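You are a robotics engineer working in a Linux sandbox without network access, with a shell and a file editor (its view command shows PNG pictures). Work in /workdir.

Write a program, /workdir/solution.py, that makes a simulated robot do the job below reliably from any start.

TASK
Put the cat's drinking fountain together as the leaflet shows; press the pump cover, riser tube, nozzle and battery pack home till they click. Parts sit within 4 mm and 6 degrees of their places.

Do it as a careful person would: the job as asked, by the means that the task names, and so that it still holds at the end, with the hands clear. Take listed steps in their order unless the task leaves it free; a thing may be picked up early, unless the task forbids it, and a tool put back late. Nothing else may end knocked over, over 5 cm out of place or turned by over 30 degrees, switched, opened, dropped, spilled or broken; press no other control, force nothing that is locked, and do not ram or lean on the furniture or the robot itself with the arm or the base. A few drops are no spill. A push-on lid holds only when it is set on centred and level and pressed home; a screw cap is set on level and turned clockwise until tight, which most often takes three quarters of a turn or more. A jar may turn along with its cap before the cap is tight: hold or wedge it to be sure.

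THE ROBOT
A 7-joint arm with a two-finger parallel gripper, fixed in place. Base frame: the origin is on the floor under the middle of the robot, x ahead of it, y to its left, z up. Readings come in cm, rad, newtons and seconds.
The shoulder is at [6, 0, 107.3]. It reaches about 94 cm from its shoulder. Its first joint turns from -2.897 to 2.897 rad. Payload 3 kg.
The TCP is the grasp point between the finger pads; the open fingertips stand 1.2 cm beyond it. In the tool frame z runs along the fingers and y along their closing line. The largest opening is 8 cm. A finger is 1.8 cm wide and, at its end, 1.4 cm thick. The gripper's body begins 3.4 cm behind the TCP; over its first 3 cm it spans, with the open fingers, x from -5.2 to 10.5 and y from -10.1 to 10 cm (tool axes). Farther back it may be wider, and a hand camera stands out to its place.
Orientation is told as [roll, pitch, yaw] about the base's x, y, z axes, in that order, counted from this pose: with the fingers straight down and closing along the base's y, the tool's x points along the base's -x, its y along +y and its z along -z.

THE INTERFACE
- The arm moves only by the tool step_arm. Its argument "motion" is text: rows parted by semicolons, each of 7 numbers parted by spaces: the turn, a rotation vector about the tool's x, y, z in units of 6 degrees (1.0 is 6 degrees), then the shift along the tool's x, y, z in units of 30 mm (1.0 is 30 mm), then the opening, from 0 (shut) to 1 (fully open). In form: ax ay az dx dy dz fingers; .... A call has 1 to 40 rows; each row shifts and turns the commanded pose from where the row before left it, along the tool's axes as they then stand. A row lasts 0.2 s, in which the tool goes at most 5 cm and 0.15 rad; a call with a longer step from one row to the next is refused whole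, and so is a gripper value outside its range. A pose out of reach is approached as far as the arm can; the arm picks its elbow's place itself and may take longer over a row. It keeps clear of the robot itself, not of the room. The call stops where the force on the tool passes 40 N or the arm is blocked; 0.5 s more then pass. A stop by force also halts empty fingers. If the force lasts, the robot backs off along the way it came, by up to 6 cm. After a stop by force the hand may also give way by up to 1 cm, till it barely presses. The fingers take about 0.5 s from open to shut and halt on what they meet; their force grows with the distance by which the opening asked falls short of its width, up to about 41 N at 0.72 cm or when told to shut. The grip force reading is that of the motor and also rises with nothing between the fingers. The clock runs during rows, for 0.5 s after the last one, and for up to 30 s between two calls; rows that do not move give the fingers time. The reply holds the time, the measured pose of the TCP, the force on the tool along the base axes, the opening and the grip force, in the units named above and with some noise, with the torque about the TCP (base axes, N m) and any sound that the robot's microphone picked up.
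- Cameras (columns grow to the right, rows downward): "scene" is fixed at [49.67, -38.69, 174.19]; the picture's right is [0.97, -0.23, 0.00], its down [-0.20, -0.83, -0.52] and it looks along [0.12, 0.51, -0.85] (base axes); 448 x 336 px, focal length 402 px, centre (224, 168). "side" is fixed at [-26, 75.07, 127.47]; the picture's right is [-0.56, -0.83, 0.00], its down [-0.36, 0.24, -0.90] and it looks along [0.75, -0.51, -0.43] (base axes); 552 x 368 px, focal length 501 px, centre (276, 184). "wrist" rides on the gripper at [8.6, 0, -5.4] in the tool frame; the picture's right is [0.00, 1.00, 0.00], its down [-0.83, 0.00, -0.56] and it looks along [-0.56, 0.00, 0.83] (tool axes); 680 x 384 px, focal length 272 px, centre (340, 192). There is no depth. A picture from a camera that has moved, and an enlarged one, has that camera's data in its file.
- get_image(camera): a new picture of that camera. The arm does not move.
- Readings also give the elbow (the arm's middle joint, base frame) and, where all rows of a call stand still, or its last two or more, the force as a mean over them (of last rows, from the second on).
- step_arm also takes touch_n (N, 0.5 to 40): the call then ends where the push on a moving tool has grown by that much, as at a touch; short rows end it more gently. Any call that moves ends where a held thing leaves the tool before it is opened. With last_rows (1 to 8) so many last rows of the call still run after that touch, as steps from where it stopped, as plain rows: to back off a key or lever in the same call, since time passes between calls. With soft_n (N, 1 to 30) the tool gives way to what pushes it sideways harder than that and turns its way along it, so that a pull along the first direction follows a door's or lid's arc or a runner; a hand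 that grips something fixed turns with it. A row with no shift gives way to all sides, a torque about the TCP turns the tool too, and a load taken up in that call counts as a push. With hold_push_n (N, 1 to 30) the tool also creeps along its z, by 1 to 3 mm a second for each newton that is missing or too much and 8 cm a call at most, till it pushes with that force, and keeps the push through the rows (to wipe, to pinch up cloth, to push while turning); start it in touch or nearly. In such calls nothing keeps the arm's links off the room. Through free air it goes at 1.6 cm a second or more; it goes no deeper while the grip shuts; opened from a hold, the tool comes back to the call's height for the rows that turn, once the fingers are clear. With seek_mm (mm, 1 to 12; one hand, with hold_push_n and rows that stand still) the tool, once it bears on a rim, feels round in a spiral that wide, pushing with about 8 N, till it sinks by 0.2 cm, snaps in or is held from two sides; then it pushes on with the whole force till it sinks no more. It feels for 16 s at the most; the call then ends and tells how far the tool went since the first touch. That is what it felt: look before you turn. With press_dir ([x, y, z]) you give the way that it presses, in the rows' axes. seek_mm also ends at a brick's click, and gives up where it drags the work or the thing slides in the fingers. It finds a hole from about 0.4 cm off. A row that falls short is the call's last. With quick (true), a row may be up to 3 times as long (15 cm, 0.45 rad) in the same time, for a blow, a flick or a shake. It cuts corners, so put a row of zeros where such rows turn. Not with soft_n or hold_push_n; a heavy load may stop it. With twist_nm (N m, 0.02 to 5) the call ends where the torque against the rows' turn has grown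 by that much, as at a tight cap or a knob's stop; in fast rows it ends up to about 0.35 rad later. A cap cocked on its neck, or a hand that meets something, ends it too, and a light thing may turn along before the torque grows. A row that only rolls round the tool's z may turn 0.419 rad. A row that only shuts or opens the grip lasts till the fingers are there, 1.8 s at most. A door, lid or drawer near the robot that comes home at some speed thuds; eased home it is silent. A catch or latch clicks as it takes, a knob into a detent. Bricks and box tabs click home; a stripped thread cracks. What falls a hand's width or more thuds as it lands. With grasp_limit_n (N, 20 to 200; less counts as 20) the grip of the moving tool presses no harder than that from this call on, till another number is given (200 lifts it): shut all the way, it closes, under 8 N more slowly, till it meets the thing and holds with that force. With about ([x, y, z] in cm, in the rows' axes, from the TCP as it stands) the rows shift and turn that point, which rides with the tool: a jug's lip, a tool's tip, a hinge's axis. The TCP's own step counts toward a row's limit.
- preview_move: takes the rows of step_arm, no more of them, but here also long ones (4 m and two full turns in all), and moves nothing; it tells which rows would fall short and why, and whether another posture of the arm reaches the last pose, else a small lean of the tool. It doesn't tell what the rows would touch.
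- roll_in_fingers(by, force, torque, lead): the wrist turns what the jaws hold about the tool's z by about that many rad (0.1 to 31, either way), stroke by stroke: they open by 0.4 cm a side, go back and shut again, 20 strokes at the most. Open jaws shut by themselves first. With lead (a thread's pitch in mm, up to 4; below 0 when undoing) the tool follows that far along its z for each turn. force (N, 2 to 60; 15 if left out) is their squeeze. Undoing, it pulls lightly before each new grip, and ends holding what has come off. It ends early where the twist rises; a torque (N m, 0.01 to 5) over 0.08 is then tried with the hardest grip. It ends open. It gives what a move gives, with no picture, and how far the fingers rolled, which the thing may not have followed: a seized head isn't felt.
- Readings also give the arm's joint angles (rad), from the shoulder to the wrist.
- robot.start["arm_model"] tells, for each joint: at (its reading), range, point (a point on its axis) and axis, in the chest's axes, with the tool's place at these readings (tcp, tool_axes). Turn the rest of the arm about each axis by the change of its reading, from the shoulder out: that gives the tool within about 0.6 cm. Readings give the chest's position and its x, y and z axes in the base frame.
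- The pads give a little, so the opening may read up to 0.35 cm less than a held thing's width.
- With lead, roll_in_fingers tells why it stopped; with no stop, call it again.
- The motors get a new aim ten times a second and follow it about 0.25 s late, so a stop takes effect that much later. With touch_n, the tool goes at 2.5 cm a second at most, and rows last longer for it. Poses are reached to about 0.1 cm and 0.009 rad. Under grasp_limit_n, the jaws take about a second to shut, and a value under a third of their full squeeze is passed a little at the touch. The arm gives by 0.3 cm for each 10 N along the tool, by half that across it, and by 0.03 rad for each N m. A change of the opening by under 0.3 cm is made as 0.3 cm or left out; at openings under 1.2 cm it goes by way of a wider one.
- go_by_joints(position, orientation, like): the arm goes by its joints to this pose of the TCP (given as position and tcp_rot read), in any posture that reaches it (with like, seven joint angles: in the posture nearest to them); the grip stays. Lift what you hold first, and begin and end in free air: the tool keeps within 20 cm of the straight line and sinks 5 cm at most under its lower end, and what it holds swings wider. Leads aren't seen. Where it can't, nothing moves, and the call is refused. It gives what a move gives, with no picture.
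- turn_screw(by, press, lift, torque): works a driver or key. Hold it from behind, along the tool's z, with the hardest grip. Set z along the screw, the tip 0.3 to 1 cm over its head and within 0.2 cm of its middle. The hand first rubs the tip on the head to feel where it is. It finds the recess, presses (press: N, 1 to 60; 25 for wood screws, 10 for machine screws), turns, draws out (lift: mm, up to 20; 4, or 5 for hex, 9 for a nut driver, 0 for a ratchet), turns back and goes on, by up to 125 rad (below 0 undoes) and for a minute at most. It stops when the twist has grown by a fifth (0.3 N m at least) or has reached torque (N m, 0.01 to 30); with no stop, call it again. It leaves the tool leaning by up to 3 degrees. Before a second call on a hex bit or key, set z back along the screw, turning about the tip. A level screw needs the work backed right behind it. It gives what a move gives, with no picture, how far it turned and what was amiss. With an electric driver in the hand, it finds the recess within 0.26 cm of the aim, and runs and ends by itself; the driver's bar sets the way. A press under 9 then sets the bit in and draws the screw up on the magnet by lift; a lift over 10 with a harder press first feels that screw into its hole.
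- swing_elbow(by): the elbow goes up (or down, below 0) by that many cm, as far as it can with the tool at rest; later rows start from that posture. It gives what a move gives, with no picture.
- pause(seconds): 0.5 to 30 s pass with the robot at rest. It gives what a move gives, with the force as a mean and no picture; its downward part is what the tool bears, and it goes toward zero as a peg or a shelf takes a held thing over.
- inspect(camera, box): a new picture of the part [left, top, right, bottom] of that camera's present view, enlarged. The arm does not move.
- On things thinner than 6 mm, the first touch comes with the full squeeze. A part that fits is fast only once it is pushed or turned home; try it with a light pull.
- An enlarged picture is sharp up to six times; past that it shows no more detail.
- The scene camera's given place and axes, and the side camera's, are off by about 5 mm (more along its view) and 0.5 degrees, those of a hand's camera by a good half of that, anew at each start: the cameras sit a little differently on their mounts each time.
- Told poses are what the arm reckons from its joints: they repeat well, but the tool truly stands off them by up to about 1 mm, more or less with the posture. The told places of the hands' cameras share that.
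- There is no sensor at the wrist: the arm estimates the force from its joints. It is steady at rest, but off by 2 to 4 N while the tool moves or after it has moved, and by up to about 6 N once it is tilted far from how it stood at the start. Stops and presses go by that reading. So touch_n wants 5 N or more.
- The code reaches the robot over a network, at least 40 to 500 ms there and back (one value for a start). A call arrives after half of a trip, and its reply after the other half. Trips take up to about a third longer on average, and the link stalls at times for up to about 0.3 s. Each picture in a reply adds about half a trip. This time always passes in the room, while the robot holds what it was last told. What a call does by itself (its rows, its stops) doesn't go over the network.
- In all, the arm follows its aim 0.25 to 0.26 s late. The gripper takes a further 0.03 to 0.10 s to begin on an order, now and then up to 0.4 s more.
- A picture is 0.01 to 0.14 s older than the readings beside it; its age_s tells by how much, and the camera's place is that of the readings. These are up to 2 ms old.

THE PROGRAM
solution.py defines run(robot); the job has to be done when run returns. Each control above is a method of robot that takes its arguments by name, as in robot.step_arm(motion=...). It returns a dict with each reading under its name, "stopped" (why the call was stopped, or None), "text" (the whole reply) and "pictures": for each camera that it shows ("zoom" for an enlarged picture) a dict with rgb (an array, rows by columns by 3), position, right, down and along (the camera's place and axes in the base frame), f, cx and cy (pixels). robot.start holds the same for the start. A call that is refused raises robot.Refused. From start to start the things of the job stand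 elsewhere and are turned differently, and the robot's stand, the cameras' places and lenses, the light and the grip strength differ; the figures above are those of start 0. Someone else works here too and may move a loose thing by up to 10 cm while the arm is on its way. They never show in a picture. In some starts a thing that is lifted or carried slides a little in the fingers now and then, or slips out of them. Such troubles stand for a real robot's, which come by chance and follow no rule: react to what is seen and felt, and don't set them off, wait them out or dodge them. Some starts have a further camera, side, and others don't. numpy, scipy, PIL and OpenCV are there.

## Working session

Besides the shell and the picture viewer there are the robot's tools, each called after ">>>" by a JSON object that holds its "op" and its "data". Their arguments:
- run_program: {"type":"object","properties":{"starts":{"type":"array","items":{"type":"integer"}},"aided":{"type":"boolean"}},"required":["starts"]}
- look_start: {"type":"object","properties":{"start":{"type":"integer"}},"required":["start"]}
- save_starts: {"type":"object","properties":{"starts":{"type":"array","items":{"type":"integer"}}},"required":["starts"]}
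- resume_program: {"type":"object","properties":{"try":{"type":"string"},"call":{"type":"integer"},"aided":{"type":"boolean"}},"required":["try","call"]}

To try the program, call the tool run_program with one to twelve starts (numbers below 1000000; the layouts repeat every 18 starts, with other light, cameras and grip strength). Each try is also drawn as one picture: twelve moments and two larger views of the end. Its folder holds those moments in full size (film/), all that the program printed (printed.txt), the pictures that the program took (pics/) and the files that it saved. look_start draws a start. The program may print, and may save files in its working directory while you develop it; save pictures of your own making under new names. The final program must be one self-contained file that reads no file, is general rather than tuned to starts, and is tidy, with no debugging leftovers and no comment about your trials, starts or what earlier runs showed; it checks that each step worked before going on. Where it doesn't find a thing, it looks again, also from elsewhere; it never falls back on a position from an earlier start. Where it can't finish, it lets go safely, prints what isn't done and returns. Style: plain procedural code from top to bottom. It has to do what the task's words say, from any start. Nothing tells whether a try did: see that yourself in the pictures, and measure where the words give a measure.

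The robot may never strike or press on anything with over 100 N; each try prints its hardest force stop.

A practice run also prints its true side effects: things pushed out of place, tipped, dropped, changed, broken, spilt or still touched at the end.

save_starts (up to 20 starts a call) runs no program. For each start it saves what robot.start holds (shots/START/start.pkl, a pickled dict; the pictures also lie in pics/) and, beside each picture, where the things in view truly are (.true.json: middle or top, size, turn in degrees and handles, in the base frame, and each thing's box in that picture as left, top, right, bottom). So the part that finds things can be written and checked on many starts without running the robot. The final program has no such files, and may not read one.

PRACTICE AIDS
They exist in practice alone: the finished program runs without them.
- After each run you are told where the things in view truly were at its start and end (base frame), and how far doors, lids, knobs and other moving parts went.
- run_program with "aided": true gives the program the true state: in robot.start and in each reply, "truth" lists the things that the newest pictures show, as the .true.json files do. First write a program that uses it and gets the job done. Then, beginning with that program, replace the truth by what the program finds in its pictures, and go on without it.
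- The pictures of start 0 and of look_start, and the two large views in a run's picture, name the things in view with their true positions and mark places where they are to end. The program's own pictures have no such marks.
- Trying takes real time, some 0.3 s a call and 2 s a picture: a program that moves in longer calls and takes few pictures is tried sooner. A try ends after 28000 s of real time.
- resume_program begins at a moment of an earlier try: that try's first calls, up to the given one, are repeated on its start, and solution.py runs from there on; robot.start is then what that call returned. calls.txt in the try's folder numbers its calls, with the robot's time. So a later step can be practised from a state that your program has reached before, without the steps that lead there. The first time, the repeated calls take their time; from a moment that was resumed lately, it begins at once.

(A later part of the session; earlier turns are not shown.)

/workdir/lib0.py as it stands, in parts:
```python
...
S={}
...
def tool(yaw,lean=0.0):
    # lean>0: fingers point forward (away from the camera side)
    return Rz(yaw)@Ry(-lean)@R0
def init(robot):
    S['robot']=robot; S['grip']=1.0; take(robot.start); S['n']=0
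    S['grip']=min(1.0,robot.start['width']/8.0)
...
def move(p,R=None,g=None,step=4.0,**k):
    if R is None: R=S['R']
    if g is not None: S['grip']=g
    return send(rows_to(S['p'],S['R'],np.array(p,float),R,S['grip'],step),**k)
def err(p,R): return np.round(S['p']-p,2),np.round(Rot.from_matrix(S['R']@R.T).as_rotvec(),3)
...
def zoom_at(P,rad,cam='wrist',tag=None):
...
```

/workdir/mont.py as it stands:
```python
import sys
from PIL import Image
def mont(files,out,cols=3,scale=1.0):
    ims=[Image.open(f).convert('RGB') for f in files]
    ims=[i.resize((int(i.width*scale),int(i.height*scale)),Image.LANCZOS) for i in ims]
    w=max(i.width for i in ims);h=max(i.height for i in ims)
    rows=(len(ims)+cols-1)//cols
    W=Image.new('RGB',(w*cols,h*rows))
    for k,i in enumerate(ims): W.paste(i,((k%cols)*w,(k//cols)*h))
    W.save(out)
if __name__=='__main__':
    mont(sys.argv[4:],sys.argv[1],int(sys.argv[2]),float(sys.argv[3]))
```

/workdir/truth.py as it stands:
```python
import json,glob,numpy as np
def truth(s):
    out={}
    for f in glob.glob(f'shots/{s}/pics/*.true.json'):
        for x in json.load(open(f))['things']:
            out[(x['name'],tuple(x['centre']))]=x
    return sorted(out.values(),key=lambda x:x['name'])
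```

View /workdir/tmp/a.png

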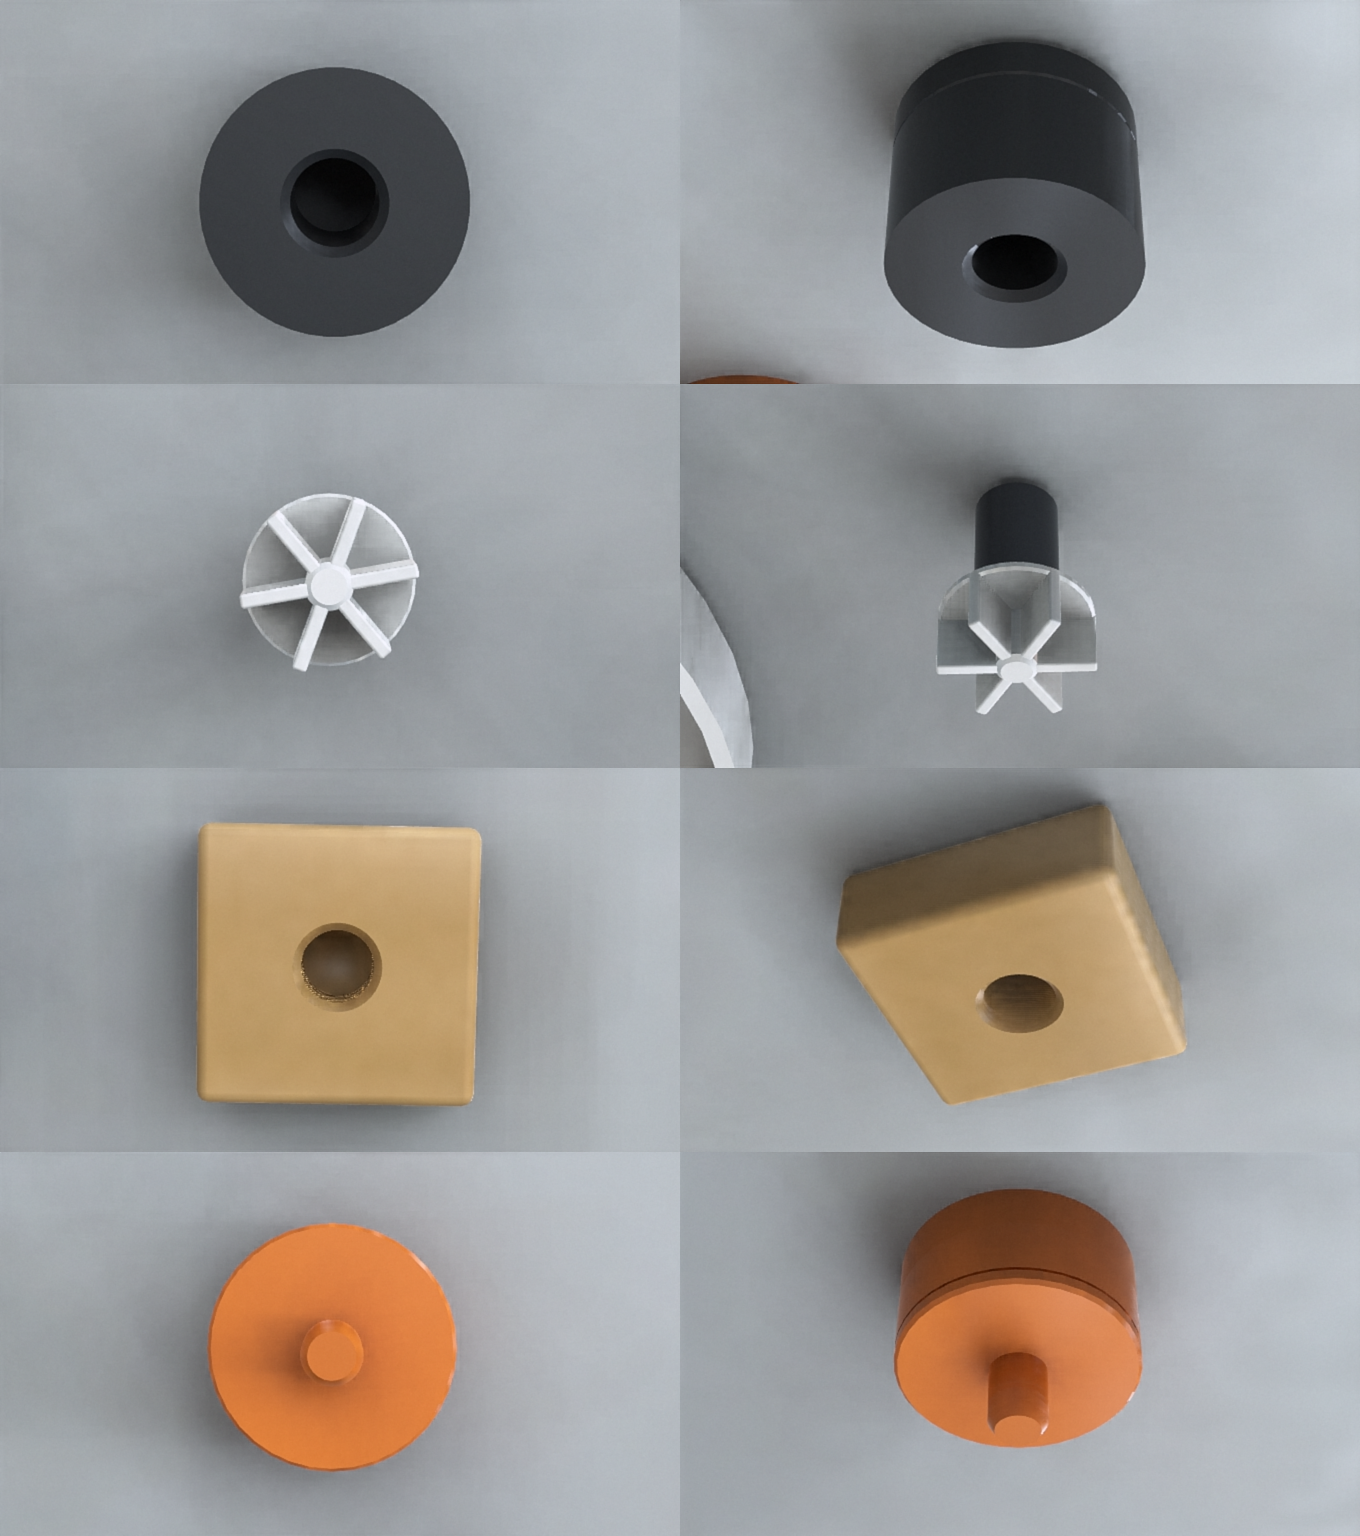

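View /workdir/tmp/b.png

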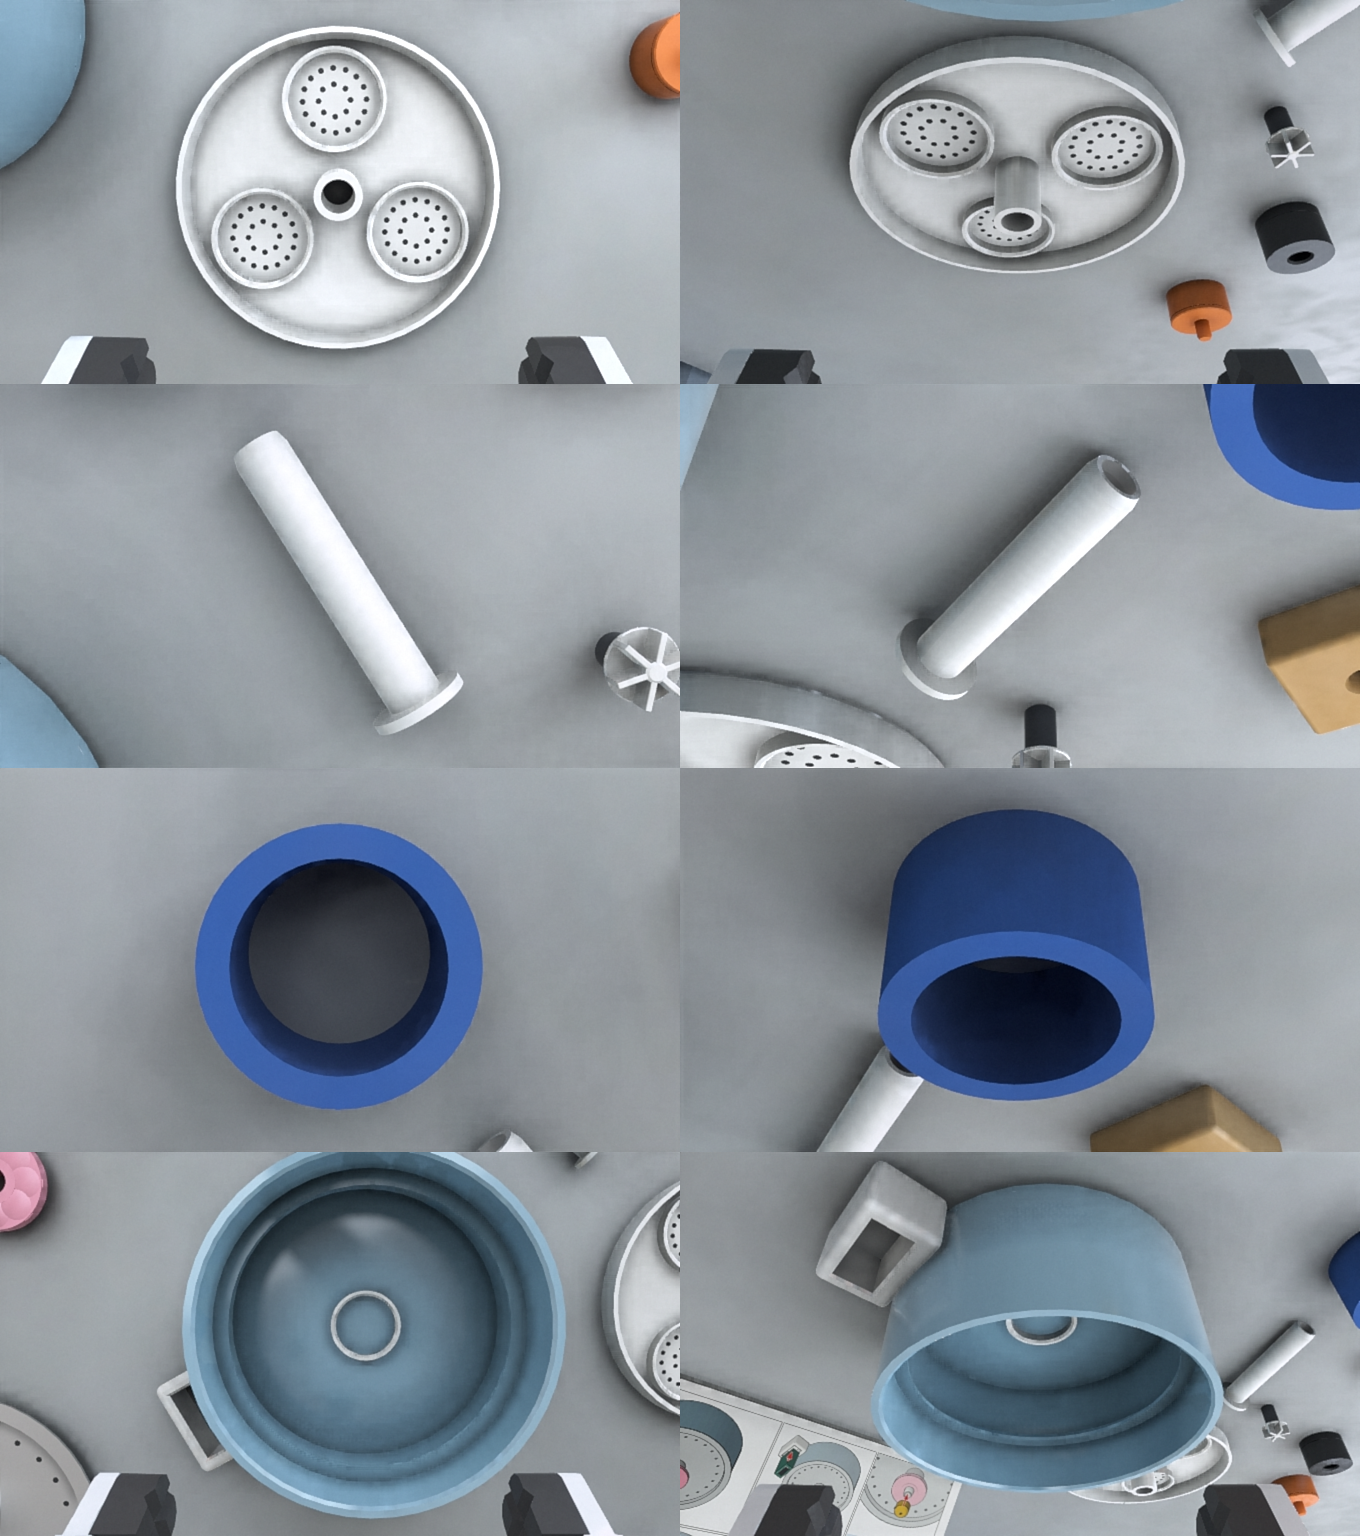

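View /workdir/tmp/c.png

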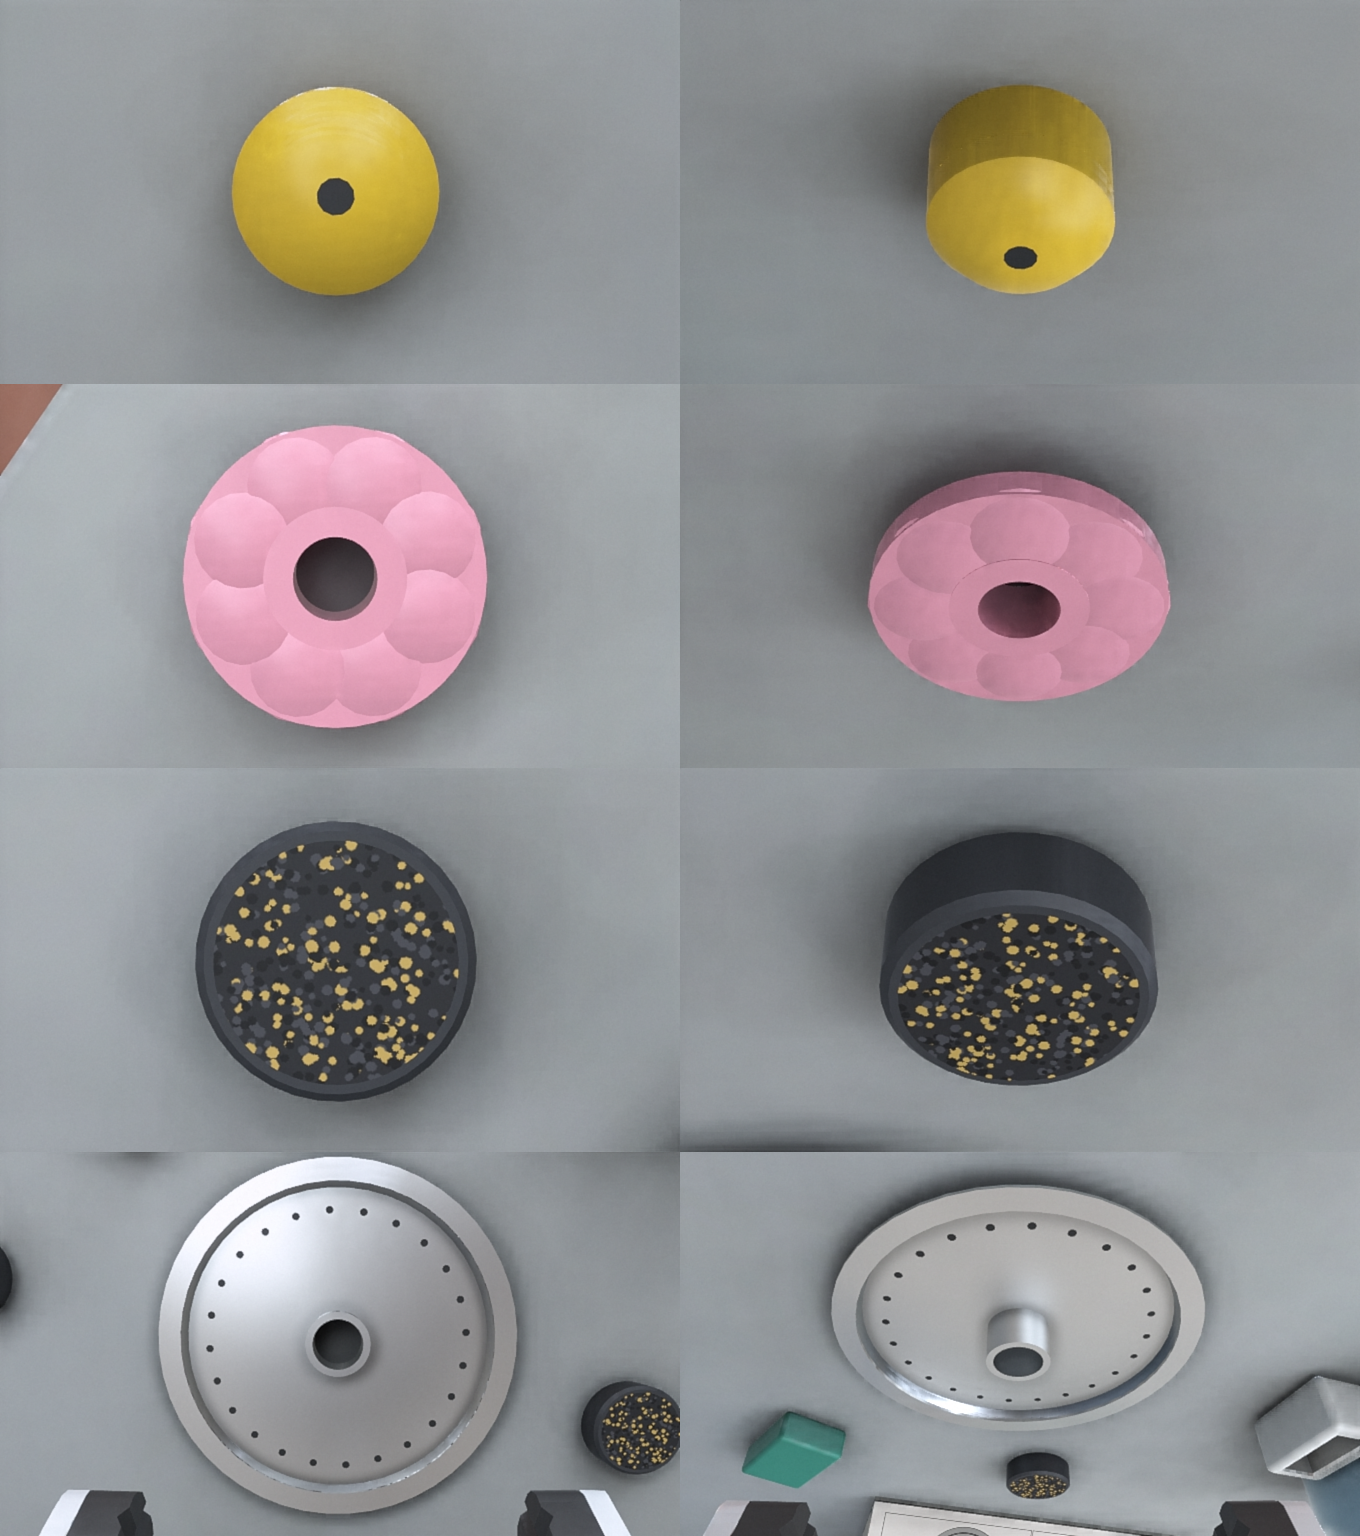

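```bash
cd /workdir; cat > meas.py <<'EOF'
import numpy as np,pickle,cv2
from scipy.spatial.transform import Rotation as Rot
from scipy.optimize import least_squares
from scipy.ndimage import map_coordinates
from truth import truth
def load(f): return pickle.load(open(f,'rb'))
def cam(d,c):
    p=dict(d['pic']);R=d['R']
    A=np.array([p['right'],p['down'],p['along']]).T
    A=Rot.from_rotvec(R@c[3:6]).as_matrix()@A
    p['position']=p['position']+R@c[:3];p['right'],p['down'],p['along']=A.T
    return p
def project(pic,P):
    d=np.asarray(P,float)-pic['position']; z=d@pic['along']
    return np.stack([pic['cx']-.5+pic['f']*(d@pic['right'])/z,pic['cy']-.5+pic['f']*(d@pic['down'])/z],-1)
def circ(x,y,z,r,t): return np.stack([x+r*np.cos(t),y+r*np.sin(t),z+0*t],-1)
def samp(im,uv): return np.stack([map_coordinates(im[...,k],[uv[...,1],uv[...,0]],order=1,mode='nearest') for k in range(3)],-1)
def normals(pic,c,t):
    a=project(pic,circ(*c,t));b=project(pic,circ(*c,t+1e-3));d=b-a;d/=np.linalg.norm(d,axis=1)[:,None]
    return a,np.stack([-d[:,1],d[:,0]],-1)
def edges(pic,c,t,w):
    im=cv2.GaussianBlur(pic['rgb'].astype(np.float32),(0,0),0.8)
    a,n=normals(pic,c,t);s=np.arange(-w,w+.01,.25)
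    v=samp(im,a[:,None]+s[None,:,None]*n[:,None]);g=np.linalg.norm(v[:,4:]-v[:,:-4],axis=-1)
    k=g.argmax(1);return a+s[2:-2][k][:,None]*n,n,g.max(1)
EOF
cat > cal1.py <<'EOF'
from meas import *
T={}
for x in truth(2): T.setdefault(x['name'].split()[-1],x)
D='runs/004_start2/'
items=[('pump',1.7,76.6),('sleeve',2.8,77.4),('cover',2.0,76.3),('bowl',8.5,82.4),('spout',2.75,75.5)]
obs=[]
for n,r,z in items[:2]+items[3:4]:
    for j in (0,1):
        d=load(D+f'{n}{j}.pkl');obs.append((n,d,r,z))
t=np.linspace(0,2*np.pi,90,endpoint=False)
c=np.zeros(6)
for n,d,r,z in obs:
    x,y=T[n]['centre'][:2]; pic=cam(d,c)
    if n=='bowl': y+=1.8
    im=np.ascontiguousarray(pic['rgb'][...,::-1])
    for p in project(pic,circ(x,y,z,r,t)): cv2.circle(im,tuple(np.round(p).astype(int)),1,(0,0,255),-1)
    cv2.imwrite(f'tmp/o_{n}{id(d)}.png',im)
    print(n,d['pic']['f'],d['pic']['cx'],d['pic']['cy'],d['R'].T@(d['pic']['position']-d['p']),d['R'].T@d['pic']['along'])
EOF
rm -f tmp/o_*; python3 cal1.py; python3 mont.py tmp/a.png 2 0.7 tmp/o_*
```

```text
pump 1273.0 342.3 201.4 [ 8.67391212  0.03556191 -5.38576679] [-0.5642363  -0.00132684  0.82556002]
pump 1391.8 347.7 322.6 [ 8.56303384  0.05005776 -5.43162458] [-0.5619785  -0.00098186  0.82710133]
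sleeve 783.3 342.9 190.6 [ 8.70004248e+00 -1.49100424e-03 -5.45132632e+00] [-5.64816628e-01  3.40406712e-05  8.25251328e-01]
sleeve 901.7 345.0 233.5 [ 8.57668174  0.05972242 -5.46921965] [-5.60628168e-01  3.41829612e-04  8.28033309e-01]
bowl 459.9 342.5 192.8 [ 8.67484737  0.00970347 -5.41386452] [-5.63294771e-01 -2.68270272e-04  8.26298705e-01]
bowl 499.5 342.8 192.9 [ 8.63626602  0.06942821 -5.43516228] [-5.63069705e-01  6.09739163e-04  8.26476809e-01]
```

View /workdir/tmp/a.png

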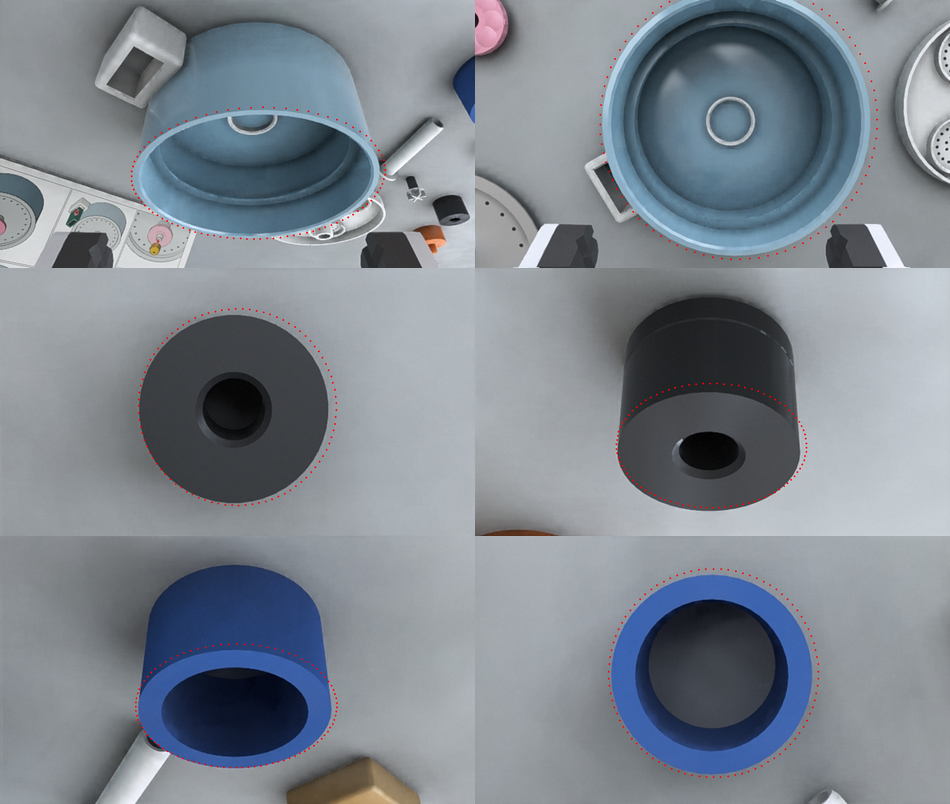

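```bash
cd /workdir; cat > cal1.py <<'EOF'
from meas import *
T={}
for x in truth(2): T.setdefault(x['name'].split()[-1],x)
T['filter']=[x for x in truth(2) if x['centre'][0]==34.0][0]
T['bowl']['centre'][1]+=1.8
D='runs/004_start2/'
items=[('pump',1.6,76.6),('sleeve',2.65,77.4),('bowl',8.3,82.4),('dish',8.5,75.0),('basket',7.6,75.3)]
obs=[(i,load(D+f'{n}{j}.pkl')) for i,(n,r,z) in enumerate(items) for j in (0,1)]
t=np.linspace(0,2*np.pi,120,endpoint=False)
q=np.r_[np.zeros(6),np.concatenate([T[n]['centre'][:2]+[z,r] for n,r,z in items])]
q0=q.copy()
for w in (12,8,5,3,2,2):
    E=[edges(cam(d,q[:6]),q[6+4*i:10+4*i],t,w if i<2 else max(2,w/2)) for i,d in obs]
    def res(q):
        o=[((project(cam(d,q[:6]),circ(*q[6+4*i:10+4*i],t))-e)*n).sum(1)*.3 for (i,d),(e,n,g) in zip(obs,E)]
        o.append(((q-q0)[6:].reshape(-1,4)[:,:2]/.05).ravel());o.append(q[:3]/.3);o.append(q[3:6]/.005)
        return np.concatenate(o)
    q=least_squares(res,q,loss='soft_l1',x_scale='jac').x
print(q[:6].round(4));print(q[6:].reshape(-1,4).round(3));print(q0[6:].reshape(-1,4))
np.save('tmp/c4.npy',q[:6])
for k,(i,d) in enumerate(obs):
    pic=cam(d,q[:6]);im=np.ascontiguousarray(pic['rgb'][...,::-1])
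    for p in project(pic,circ(*q[6+4*i:10+4*i],t)): cv2.circle(im,tuple(np.round(p).astype(int)),1,(0,0,255),-1)
    cv2.imwrite(f'tmp/o_{k}.png',im)
EOF
rm -f tmp/o_*; python3 cal1.py; python3 mont.py tmp/a.png 2 0.7 tmp/o_*
```

```text
[ 0.2927  0.0444 -0.352  -0.0019  0.0009 -0.0007]
[[ 47.272   7.906  76.629   1.674]
 [ 34.988 -10.57   77.42    2.761]
 [ 49.881 -22.607  82.37    8.415]
 [ 48.868 -51.042  74.91    8.605]
 [ 59.459  -2.216  75.485   7.661]]
[[ 47.3    7.9   76.6    1.6 ]
 [ 35.   -10.6   77.4    2.65]
 [ 49.9  -22.6   82.4    8.3 ]
 [ 49.   -51.1   75.     8.5 ]
 [ 59.4   -2.1   75.3    7.6 ]]
```

View /workdir/tmp/a.png

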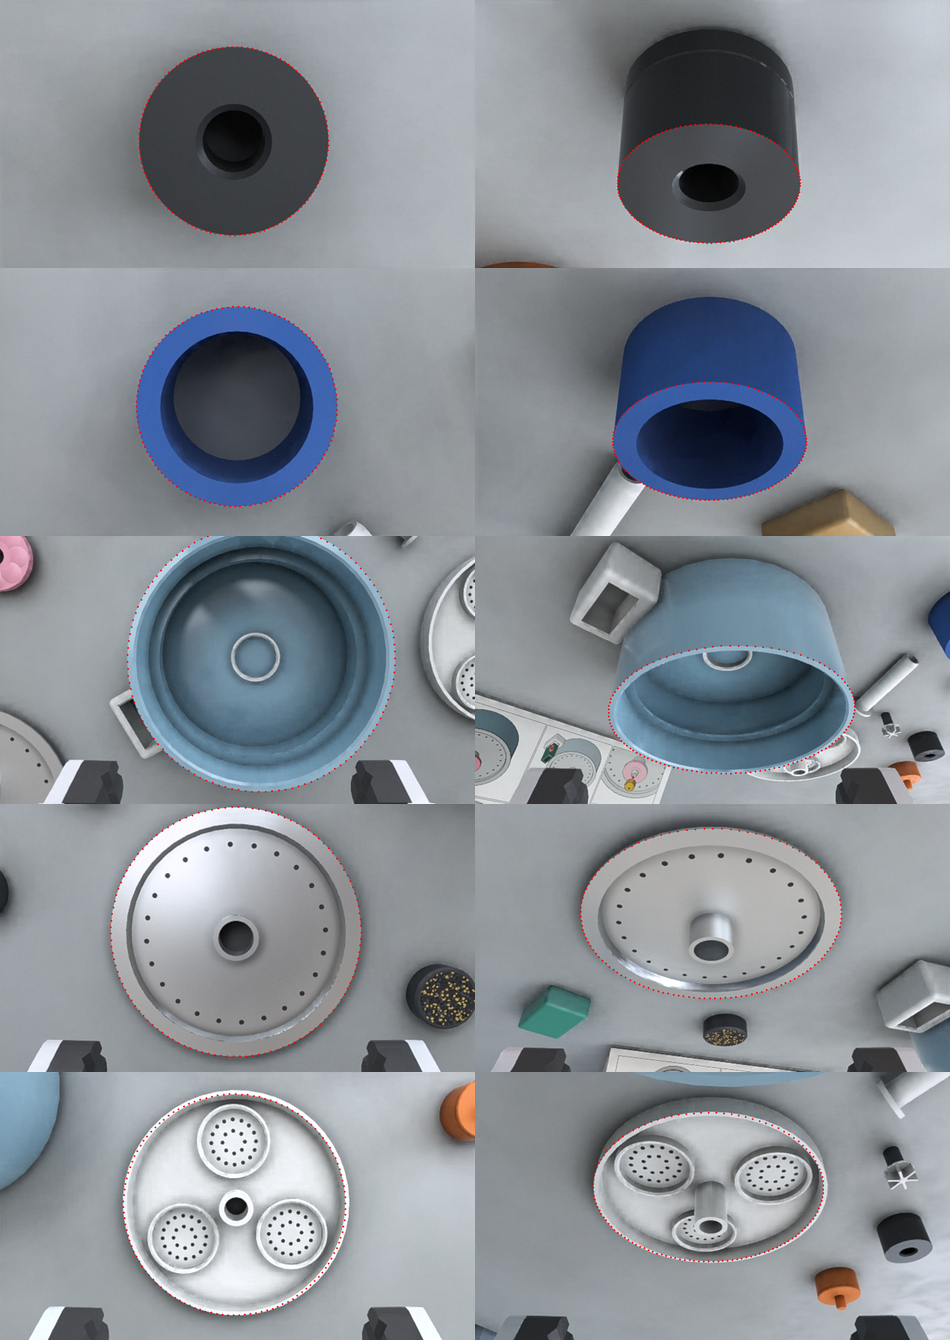

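```bash
cd /workdir; cat > cal1.py <<'EOF'
from meas import *
T={}
for x in truth(2): T.setdefault(x['name'].split()[-1],x)
T['filter']=[x for x in truth(2) if x['centre'][0]==34.0][0]
T['bowl']['centre'][1]+=1.8
D='runs/004_start2/'
items=[('pump',1.7,76.6),('sleeve',2.8,77.4),('bowl',8.5,82.4),('dish',8.7,74.9)]
obs=[(i,load(D+f'{n}{j}.pkl')) for i,(n,r,z) in enumerate(items) for j in (0,1)]
t=np.linspace(0,2*np.pi,120,endpoint=False)
q=np.r_[[.42,.04,-.53,0,0,0],np.concatenate([T[n]['centre'][:2]+[z,r] for n,r,z in items])]
q0=q.copy()
for w in (5,3,2,2):
    E=[edges(cam(d,q[:6]),q[6+4*i:10+4*i],t,w if i<2 else max(2,w/2)) for i,d in obs]
    def res(q):
        o=[((project(cam(d,q[:6]),circ(*q[6+4*i:10+4*i],t))-e)*n).sum(1)*.3 for (i,d),(e,n,g) in zip(obs,E)]
        o.append(((q-q0)[6:].reshape(-1,4)[:,:2]/.05).ravel());o.append(q[:3]/1);o.append(q[3:6]/.005);o.append((q-q0)[9:14:4]/.002)
        return np.concatenate(o)
    q=least_squares(res,q,loss='soft_l1',x_scale='jac').x
print(q[:6].round(4));print(q[6:].reshape(-1,4).round(3))
c=q[:6]
np.save('tmp/c4.npy',c)
def fit(n,z,r,w=(4,3,2,1.5),arc=None,xy=None,views=(0,1)):
    ds=[load(D+f'{n}{j}.pkl') for j in views]
    q=np.r_[T[n]['centre'][:2] if xy is None else xy,z,r]
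    for ww in w:
        E=[edges(cam(d,c),q,t,ww) for d in ds]
        q=least_squares(lambda q:np.concatenate([((project(cam(d,c),circ(*q,t))-e)*n).sum(1) for d,(e,n,g) in zip(ds,E)]),q,loss='cauchy',f_scale=.4).x
    return q
import matplotlib
EOF
python3 cal1.py 2>&1 | tail -8; pip list 2>/dev/null; python3 -c "import cv2,scipy,numpy;print(cv2.__version__,scipy.__version__,numpy.__version__)"
```

```text
[[ 47.288   7.896  76.646   1.7  ]
 [ 34.997 -10.586  77.458   2.8  ]
 [ 49.889 -22.626  82.448   8.488]
 [ 48.862 -51.082  74.973   8.675]]
Traceback (most recent call last):
  File "/workdir/cal1.py", line 29, in <module>
    import matplotlib
ModuleNotFoundError: No module named 'matplotlib'
4.12.0 1.16.1 2.3.5
```

```bash
cd /workdir; sed -i '/import matplotlib/d' cal1.py; cat > heat.py <<'EOF'
from cal1 import *
def heat(n,xy,rmax,z0,z1,res,rmin=0.05):
    rs=np.arange(rmin,rmax,res);zs=np.arange(z1,z0,-res);out=[]
    tt=np.linspace(0,2*np.pi,72,endpoint=False)
    for j in (0,1):
        pic=cam(load(D+f'{n}{j}.pkl'),c);im=cv2.GaussianBlur(np.log(pic['rgb'].astype(np.float32)+20),(0,0),0.7)
        gx=cv2.Sobel(im,cv2.CV_32F,1,0).mean(-1);gy=cv2.Sobel(im,cv2.CV_32F,0,1).mean(-1)
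        Rr,Z,Tt=np.meshgrid(rs,zs,tt)
        a=project(pic,circ(*xy,Z,Rr,Tt));b=project(pic,circ(*xy,Z,Rr,Tt+1e-3));d=b-a;d/=np.linalg.norm(d,axis=-1)[...,None]
        f=lambda g:map_coordinates(g,[a[...,1],a[...,0]],order=1)
        g=np.abs(-d[...,1]*f(gx)+d[...,0]*f(gy))
        h=np.sqrt(g).mean(-1);h=h-np.median(h);out.append(np.clip(h/h.max(),0,1))
    im=np.stack([0*out[0],out[1],out[0]],-1)**.8*255
    k=int(round(600/max(im.shape[:2])+.3));im=cv2.resize(im.astype(np.uint8),None,fx=k,fy=k,interpolation=cv2.INTER_CUBIC)
    for r in np.arange(0,rmax,.5):
        u=int(((r-rmin)/res+.5)*k);cv2.line(im,(u,0),(u,im.shape[0]),(255,80,80),1);cv2.putText(im,'%.1f'%r,(u+2,12),0,.35,(255,255,255))
    for z in np.arange(np.ceil(z0),z1,.5):
        v=int(((z1-z)/res+.5)*k);cv2.line(im,(0,v),(im.shape[1],v),(255,80,80),1);cv2.putText(im,'%.1f'%(z-74.05),(2,v-2),0,.35,(255,255,255))
    cv2.imwrite(f'tmp/h_{n}.png',im)
if __name__=='__main__':
    print('ring',fit('bowl',75,2.15,w=(6,4,3,2,1.5)))
    for z in (74.5,75,75.5,76,76.5,77): print(z,fit('bowl',z,2.15*(102.5-z)/27.5,w=(4,3,2,1.5)))
    heat('bowl',(49.889,-22.626),8.9,73.9,82.9,.03)
    print(fit('basket',77.45,1.1)); print(fit('basket',75.6,7.85));print(fit('dish',76.25,1.5))
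    heat('basket',fit('basket',77.45,1.1)[:2],8.2,73.9,78,.025)
    heat('dish',(48.862,-51.082),9,73.9,77,.03)
EOF
python3 heat.py; python3 mont.py tmp/a.png 2 1 tmp/h_bowl.png tmp/h_basket.png tmp/h_dish.png
```

```text
[ 4.509e-01  6.620e-02 -5.550e-01 -4.000e-04 -1.100e-03  6.000e-04]
[[ 47.288   7.896  76.646   1.7  ]
 [ 34.997 -10.586  77.458   2.8  ]
 [ 49.889 -22.626  82.448   8.488]
 [ 48.862 -51.082  74.973   8.675]]
ring [ 49.91051728 -22.63591422  75.26809933   2.09693009]
74.5 [ 49.95501298 -22.62941338  74.725211     2.1405446 ]
75 [ 49.91025497 -22.63657601  75.26805466   2.09657833]
75.5 [ 49.87532891 -22.64770775  75.7455084    2.0592526 ]
76 [ 49.87544214 -22.64751822  75.74580176   2.05851095]
76.5 [ 49.81923866 -22.65729005  76.42796799   2.00636357]
77 [ 49.76842891 -22.66825111  77.03589281   1.96574841]
[59.35506321 -2.12304187 77.45587812  1.10961022]
[59.36889063 -2.14451252 75.56892532  7.85128573]
[ 48.86974737 -51.07410054  76.31287968   1.49848377]
```

View /workdir/tmp/a.png

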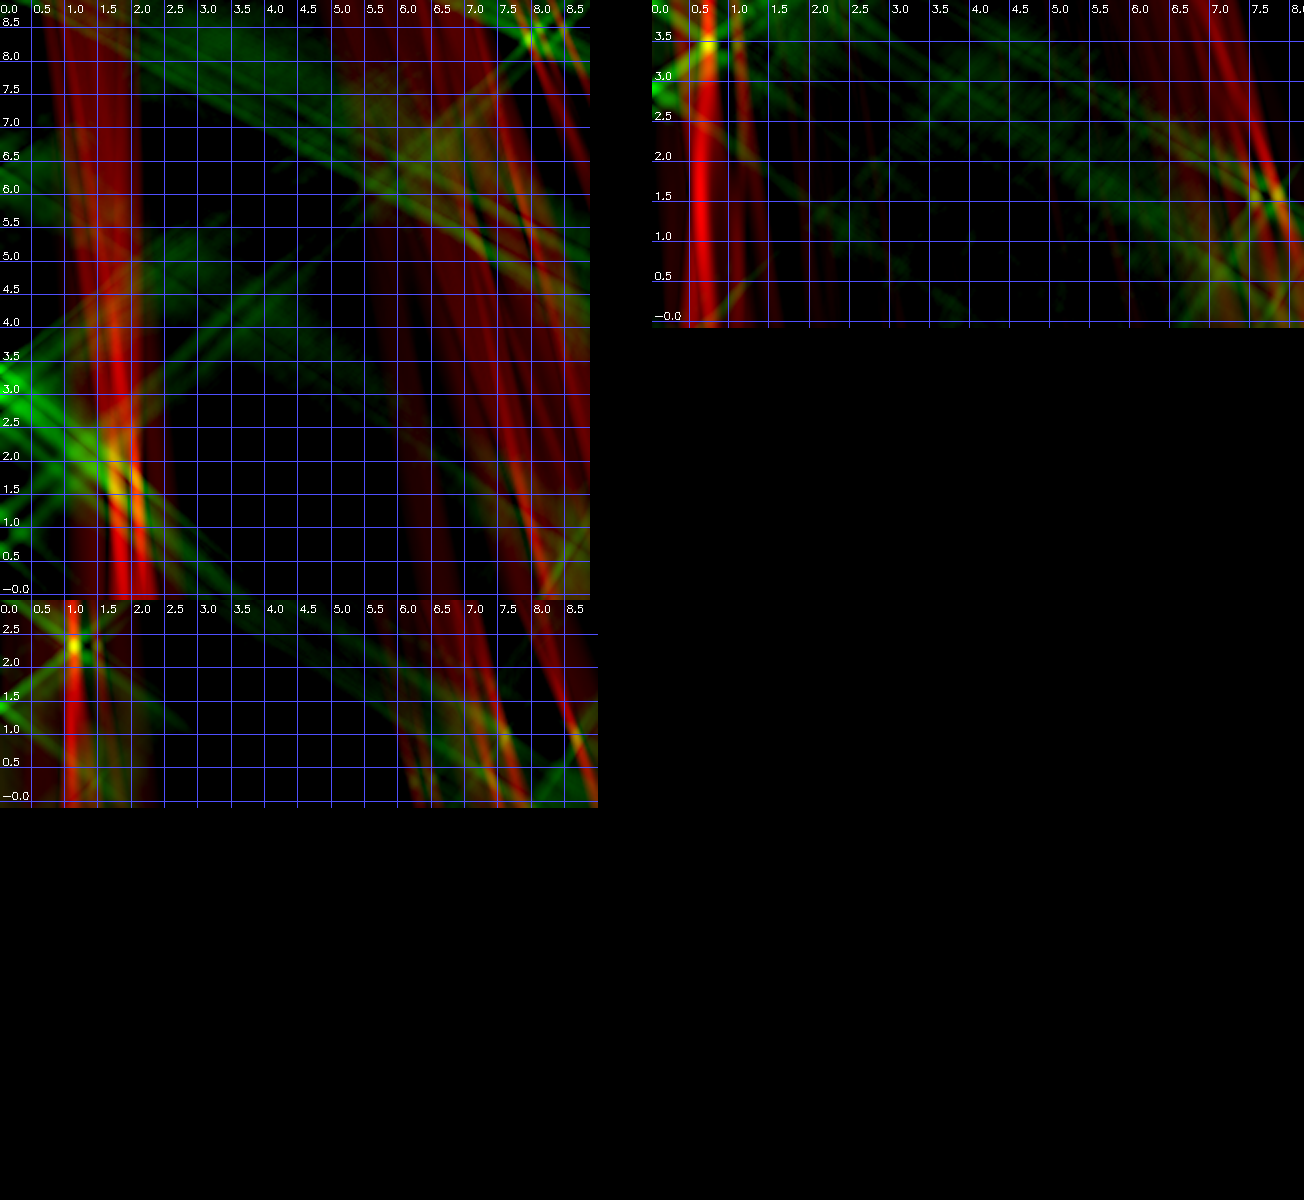

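```bash
cd /workdir; cat > exp2.py <<'EOF'
def run(robot):
    init(robot)
    T={}
    for x in robot.start['truth']: T.setdefault(x['name'],x)
    c=robot.start['pictures']['side']
    P=np.array([30,35,98.])
    a=P+[0,0,8]-c['position'];a/=np.linalg.norm(a)
    rt=np.cross(a,[0,0,1]);rt/=np.linalg.norm(rt);dn=np.cross(a,rt)
    move(P,tool(0.9))
    for tag,R in (('hy',np.array([np.cross(-a,dn),-a,dn]).T),('hx',np.array([-a,np.cross(dn,-a),dn]).T)):
        move(P,R); r=move(P,R); print(err(P,R),r['joint angles'])
        zoom_at(P-R[:,2]*10,15,'side',tag)
        zoom_at(P-R[:,2]*2.5+R[:,0]*2.5,6,'side',tag+'z')
        if tag=='hx':
            move(P,R,g=0.2);move(P,R);zoom_at(P-R[:,2]*2.5,5,'side',tag+'c');robot.get_image(camera='wrist')
            move(P,R,g=1)
    b=np.array(T['cat fountain bowl']['centre']);y=np.radians(T['cat fountain bowl']['yaw']);u=np.array([np.cos(y),np.sin(y),0])
    B=b-1.8*u
    bat=np.array(T['battery pack']['centre'])
    for tag,c,rad,views in [('ring',B*[1,1,0]+[0,0,75.7],3.5,[(0.4,-.5,22),(0.4,-0.0,22),(1.9,0,22)]),('holder',B*[1,1,0]+10.3*u+[0,0,77],4.5,[(y+np.pi/2,-.5,22),(y+np.pi/2,0.1,22),(y+np.pi,0.0,22)]),('bat',bat,4.5,[(0,-.5,17),(0.6,.3,19),(-2.5,.3,19)])]:
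        for j,(yaw,lean,dist) in enumerate(views):
            R=tool(yaw,lean)
            cam=c-R@np.array([-.562,0,.8271])*dist
            p=cam-R@np.array([8.69,0,-5.42]); p[2]=max(p[2],84)
            move([S['p'][0],S['p'][1],max(95,S['p'][2])])
            if tag=='bat' and j==2: move([p[0],p[1],95],tool(-1))
            move([p[0],p[1],max(95,p[2])],R)
            r=move(p,R);r=move(p,R)
            print(tag,j,err(p,R),r['joint angles'],r['force'])
            zoom_at(c,rad,tag=tag+str(j))
EOF
cat lib0.py exp2.py > solution.py
```

```text
(no output)
```

>>> {"op": "run_program", "data": {"starts": [0], "aided": true}}

```text
start 0: the program ran to its end; ended at 86 s after 60 calls; force stops 0; side effects: none; picture: runs/005_start0/film.png
truly, at the start (base frame, cm): cat fountain bowl middle [59.8, 24.8, 78.2], turned -45.0 degrees; fountain pump middle [46.7, 36.2, 75.3], turned 128.0 degrees; impeller middle [37.1, 40.9, 75.3], turned -83.0 degrees; foam sleeve middle [32.5, 49.1, 75.7], turned -138.0 degrees; filter basket middle [41.8, 59.5, 75.7], turned 44.0 degrees; carbon filter middle [49.4, 8.5, 74.8], turned 63.0 degrees; carbon filter middle [66.6, 0.7, 74.8], turned 65.0 degrees; carbon filter middle [70.5, 9.5, 74.8], turned -153.0 degrees; steel drinking dish middle [88.8, 14.0, 75.1], turned -29.0 degrees; flower spout middle [74.4, -5.2, 74.8], turned -25.0 degrees; pump cover middle [46.9, 16.8, 75.6], turned 134.0 degrees; riser tube middle [38.7, 21.7, 74.9], turned -172.0 degrees; nozzle middle [76.3, 27.5, 74.8], turned -49.0 degrees; battery pack middle [56.1, -2.9, 75.0], turned -145.0 degrees
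truly, at the end (base frame, cm): cat fountain bowl middle [59.8, 24.8, 78.2], turned -45.0 degrees; fountain pump middle [46.7, 36.2, 75.3], turned 128.0 degrees; impeller middle [37.1, 40.9, 75.3], turned -83.0 degrees; foam sleeve middle [32.5, 49.1, 75.7], turned -138.0 degrees; filter basket middle [41.8, 59.5, 75.7], turned 44.0 degrees; carbon filter middle [49.4, 8.5, 74.8], turned 63.0 degrees; carbon filter middle [66.6, 0.7, 74.8], turned 65.0 degrees; carbon filter middle [70.5, 9.5, 74.8], turned -153.0 degrees; steel drinking dish middle [88.8, 14.0, 75.1], turned -29.0 degrees; flower spout middle [74.4, -5.2, 74.8], turned -25.0 degrees; pump cover middle [46.9, 16.8, 75.6], turned 134.0 degrees; riser tube middle [38.7, 21.7, 74.9], turned -172.0 degrees; nozzle middle [76.3, 27.5, 74.8], turned -49.0 degrees; battery pack middle [56.1, -2.9, 75.0], turned -145.0 degrees; small drying block middle [33.4, 34.2, 74.8], turned -45.0 degrees
(array([0.05, 0.  , 0.  ]), array([-0.003,  0.004,  0.   ])) [0.351, -0.243, 0.522, 2.555, 0.546, 0.911, -0.454]
(array([-0.06, -0.02, -0.01]), array([-0.001,  0.003,  0.006])) [0.148, -0.283, 0.723, 2.552, 0.616, 0.942, 1.059]
ring 0 (array([ 0.06, -0.05, -0.03]), array([-0.   , -0.004, -0.005])) [0.082, 0.791, 0.492, 1.426, -0.279, 1.508, 0.229] [-0.3, 0.0, 0.1]
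ring 1 (array([-0.  ,  0.11, -0.04]), array([ 0.002, -0.006,  0.007])) [-0.066, 0.333, 0.527, 2.218, -0.278, 0.646, 0.253] [0.5, 0.4, 1.4]
ring 2 (array([-0.02,  0.02,  0.05]), array([ 0.003,  0.003, -0.001])) [-0.26, 0.463, 0.674, 2.082, -0.422, 0.735, -1.216] [0.4, 0.5, 1.3]
holder 0 (array([-0.03,  0.02,  0.03]), array([ 0.003, -0.001, -0.001])) [0.14, 0.85, 0.368, 1.236, -0.426, 1.592, -0.229] [0.6, 1.1, -1.4]
holder 1 (array([ 0.04, -0.02, -0.02]), array([-0.002, -0.001, -0.006])) [-0.243, 0.37, 0.497, 2.155, -0.223, 0.583, -0.379] [0.4, 0.6, -0.4]
holder 2 (array([-0.03, -0.01,  0.  ]), array([-0.003,  0.003,  0.002])) [-0.351, 0.616, 0.677, 1.819, -0.49, 0.883, -1.801] [-0.1, 0.1, -0.6]
bat 0 (array([-0.  ,  0.03, -0.05]), array([-0.004,  0.001,  0.004])) [-0.278, 0.586, 0.257, 1.84, -0.166, 1.241, 0.065] [-1.3, 0.6, -0.2]
bat 1 (array([ 0.07,  0.  , -0.06]), array([0.003, 0.002, 0.   ])) [-0.353, 0.201, 0.283, 2.587, 0.808, 0.187, -1.464] [2.0, 0.3, -0.3]
bat 2 (array([0.04, 0.07, 0.03]), array([-0.002, -0.001, -0.   ])) [1.162, 1.059, -1.229, 1.995, 0.881, 1.185, 1.986] [-0.1, 0.9, -0.1]
```

```bash
cd /workdir; cat > hand.py <<'EOF'
from meas import *
D='runs/005_start0/'
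for tag,ax,st in (('hy',0,2),('hyz',0,1),('hx',1,2),('hxc',1,1)):
    d=load(D+tag+'.pkl');pic=d['pic'];im=np.ascontiguousarray(pic['rgb'][...,::-1]);im=cv2.resize(im,None,fx=1.25,fy=1.25,interpolation=cv2.INTER_CUBIC)
    def pr(a,z):
        v=np.zeros(3);v[ax]=a;v[2]=z
        return tuple(np.round(project(pic,d['p']+d['R']@v)*1.25).astype(int))
    ov=im.copy()
    for a in range(-14,15,st): cv2.line(ov,pr(a,-26),pr(a,3),(0,255,0) if a else (0,0,255),1);cv2.putText(im,str(a),pr(a,2.5),0,.35,(0,255,255))
    for z in range(-26,3,st): cv2.line(ov,pr(-14,z),pr(14,z),(0,255,0) if z else (0,0,255),1);cv2.putText(im,str(z),pr(-6 if st==1 else -14,z),0,.35,(0,255,255))
    cv2.imwrite(f'tmp/g_{tag}.png',cv2.addWeighted(im,.75,ov,.25,0))
EOF
python3 hand.py; python3 mont.py tmp/a.png 2 1 tmp/g_*.png;  python3 mont.py tmp/b.png 3 0.66 $(ls runs/005_start0/pics/*zoom.png | tail -9)
```

```text
(no output)
```

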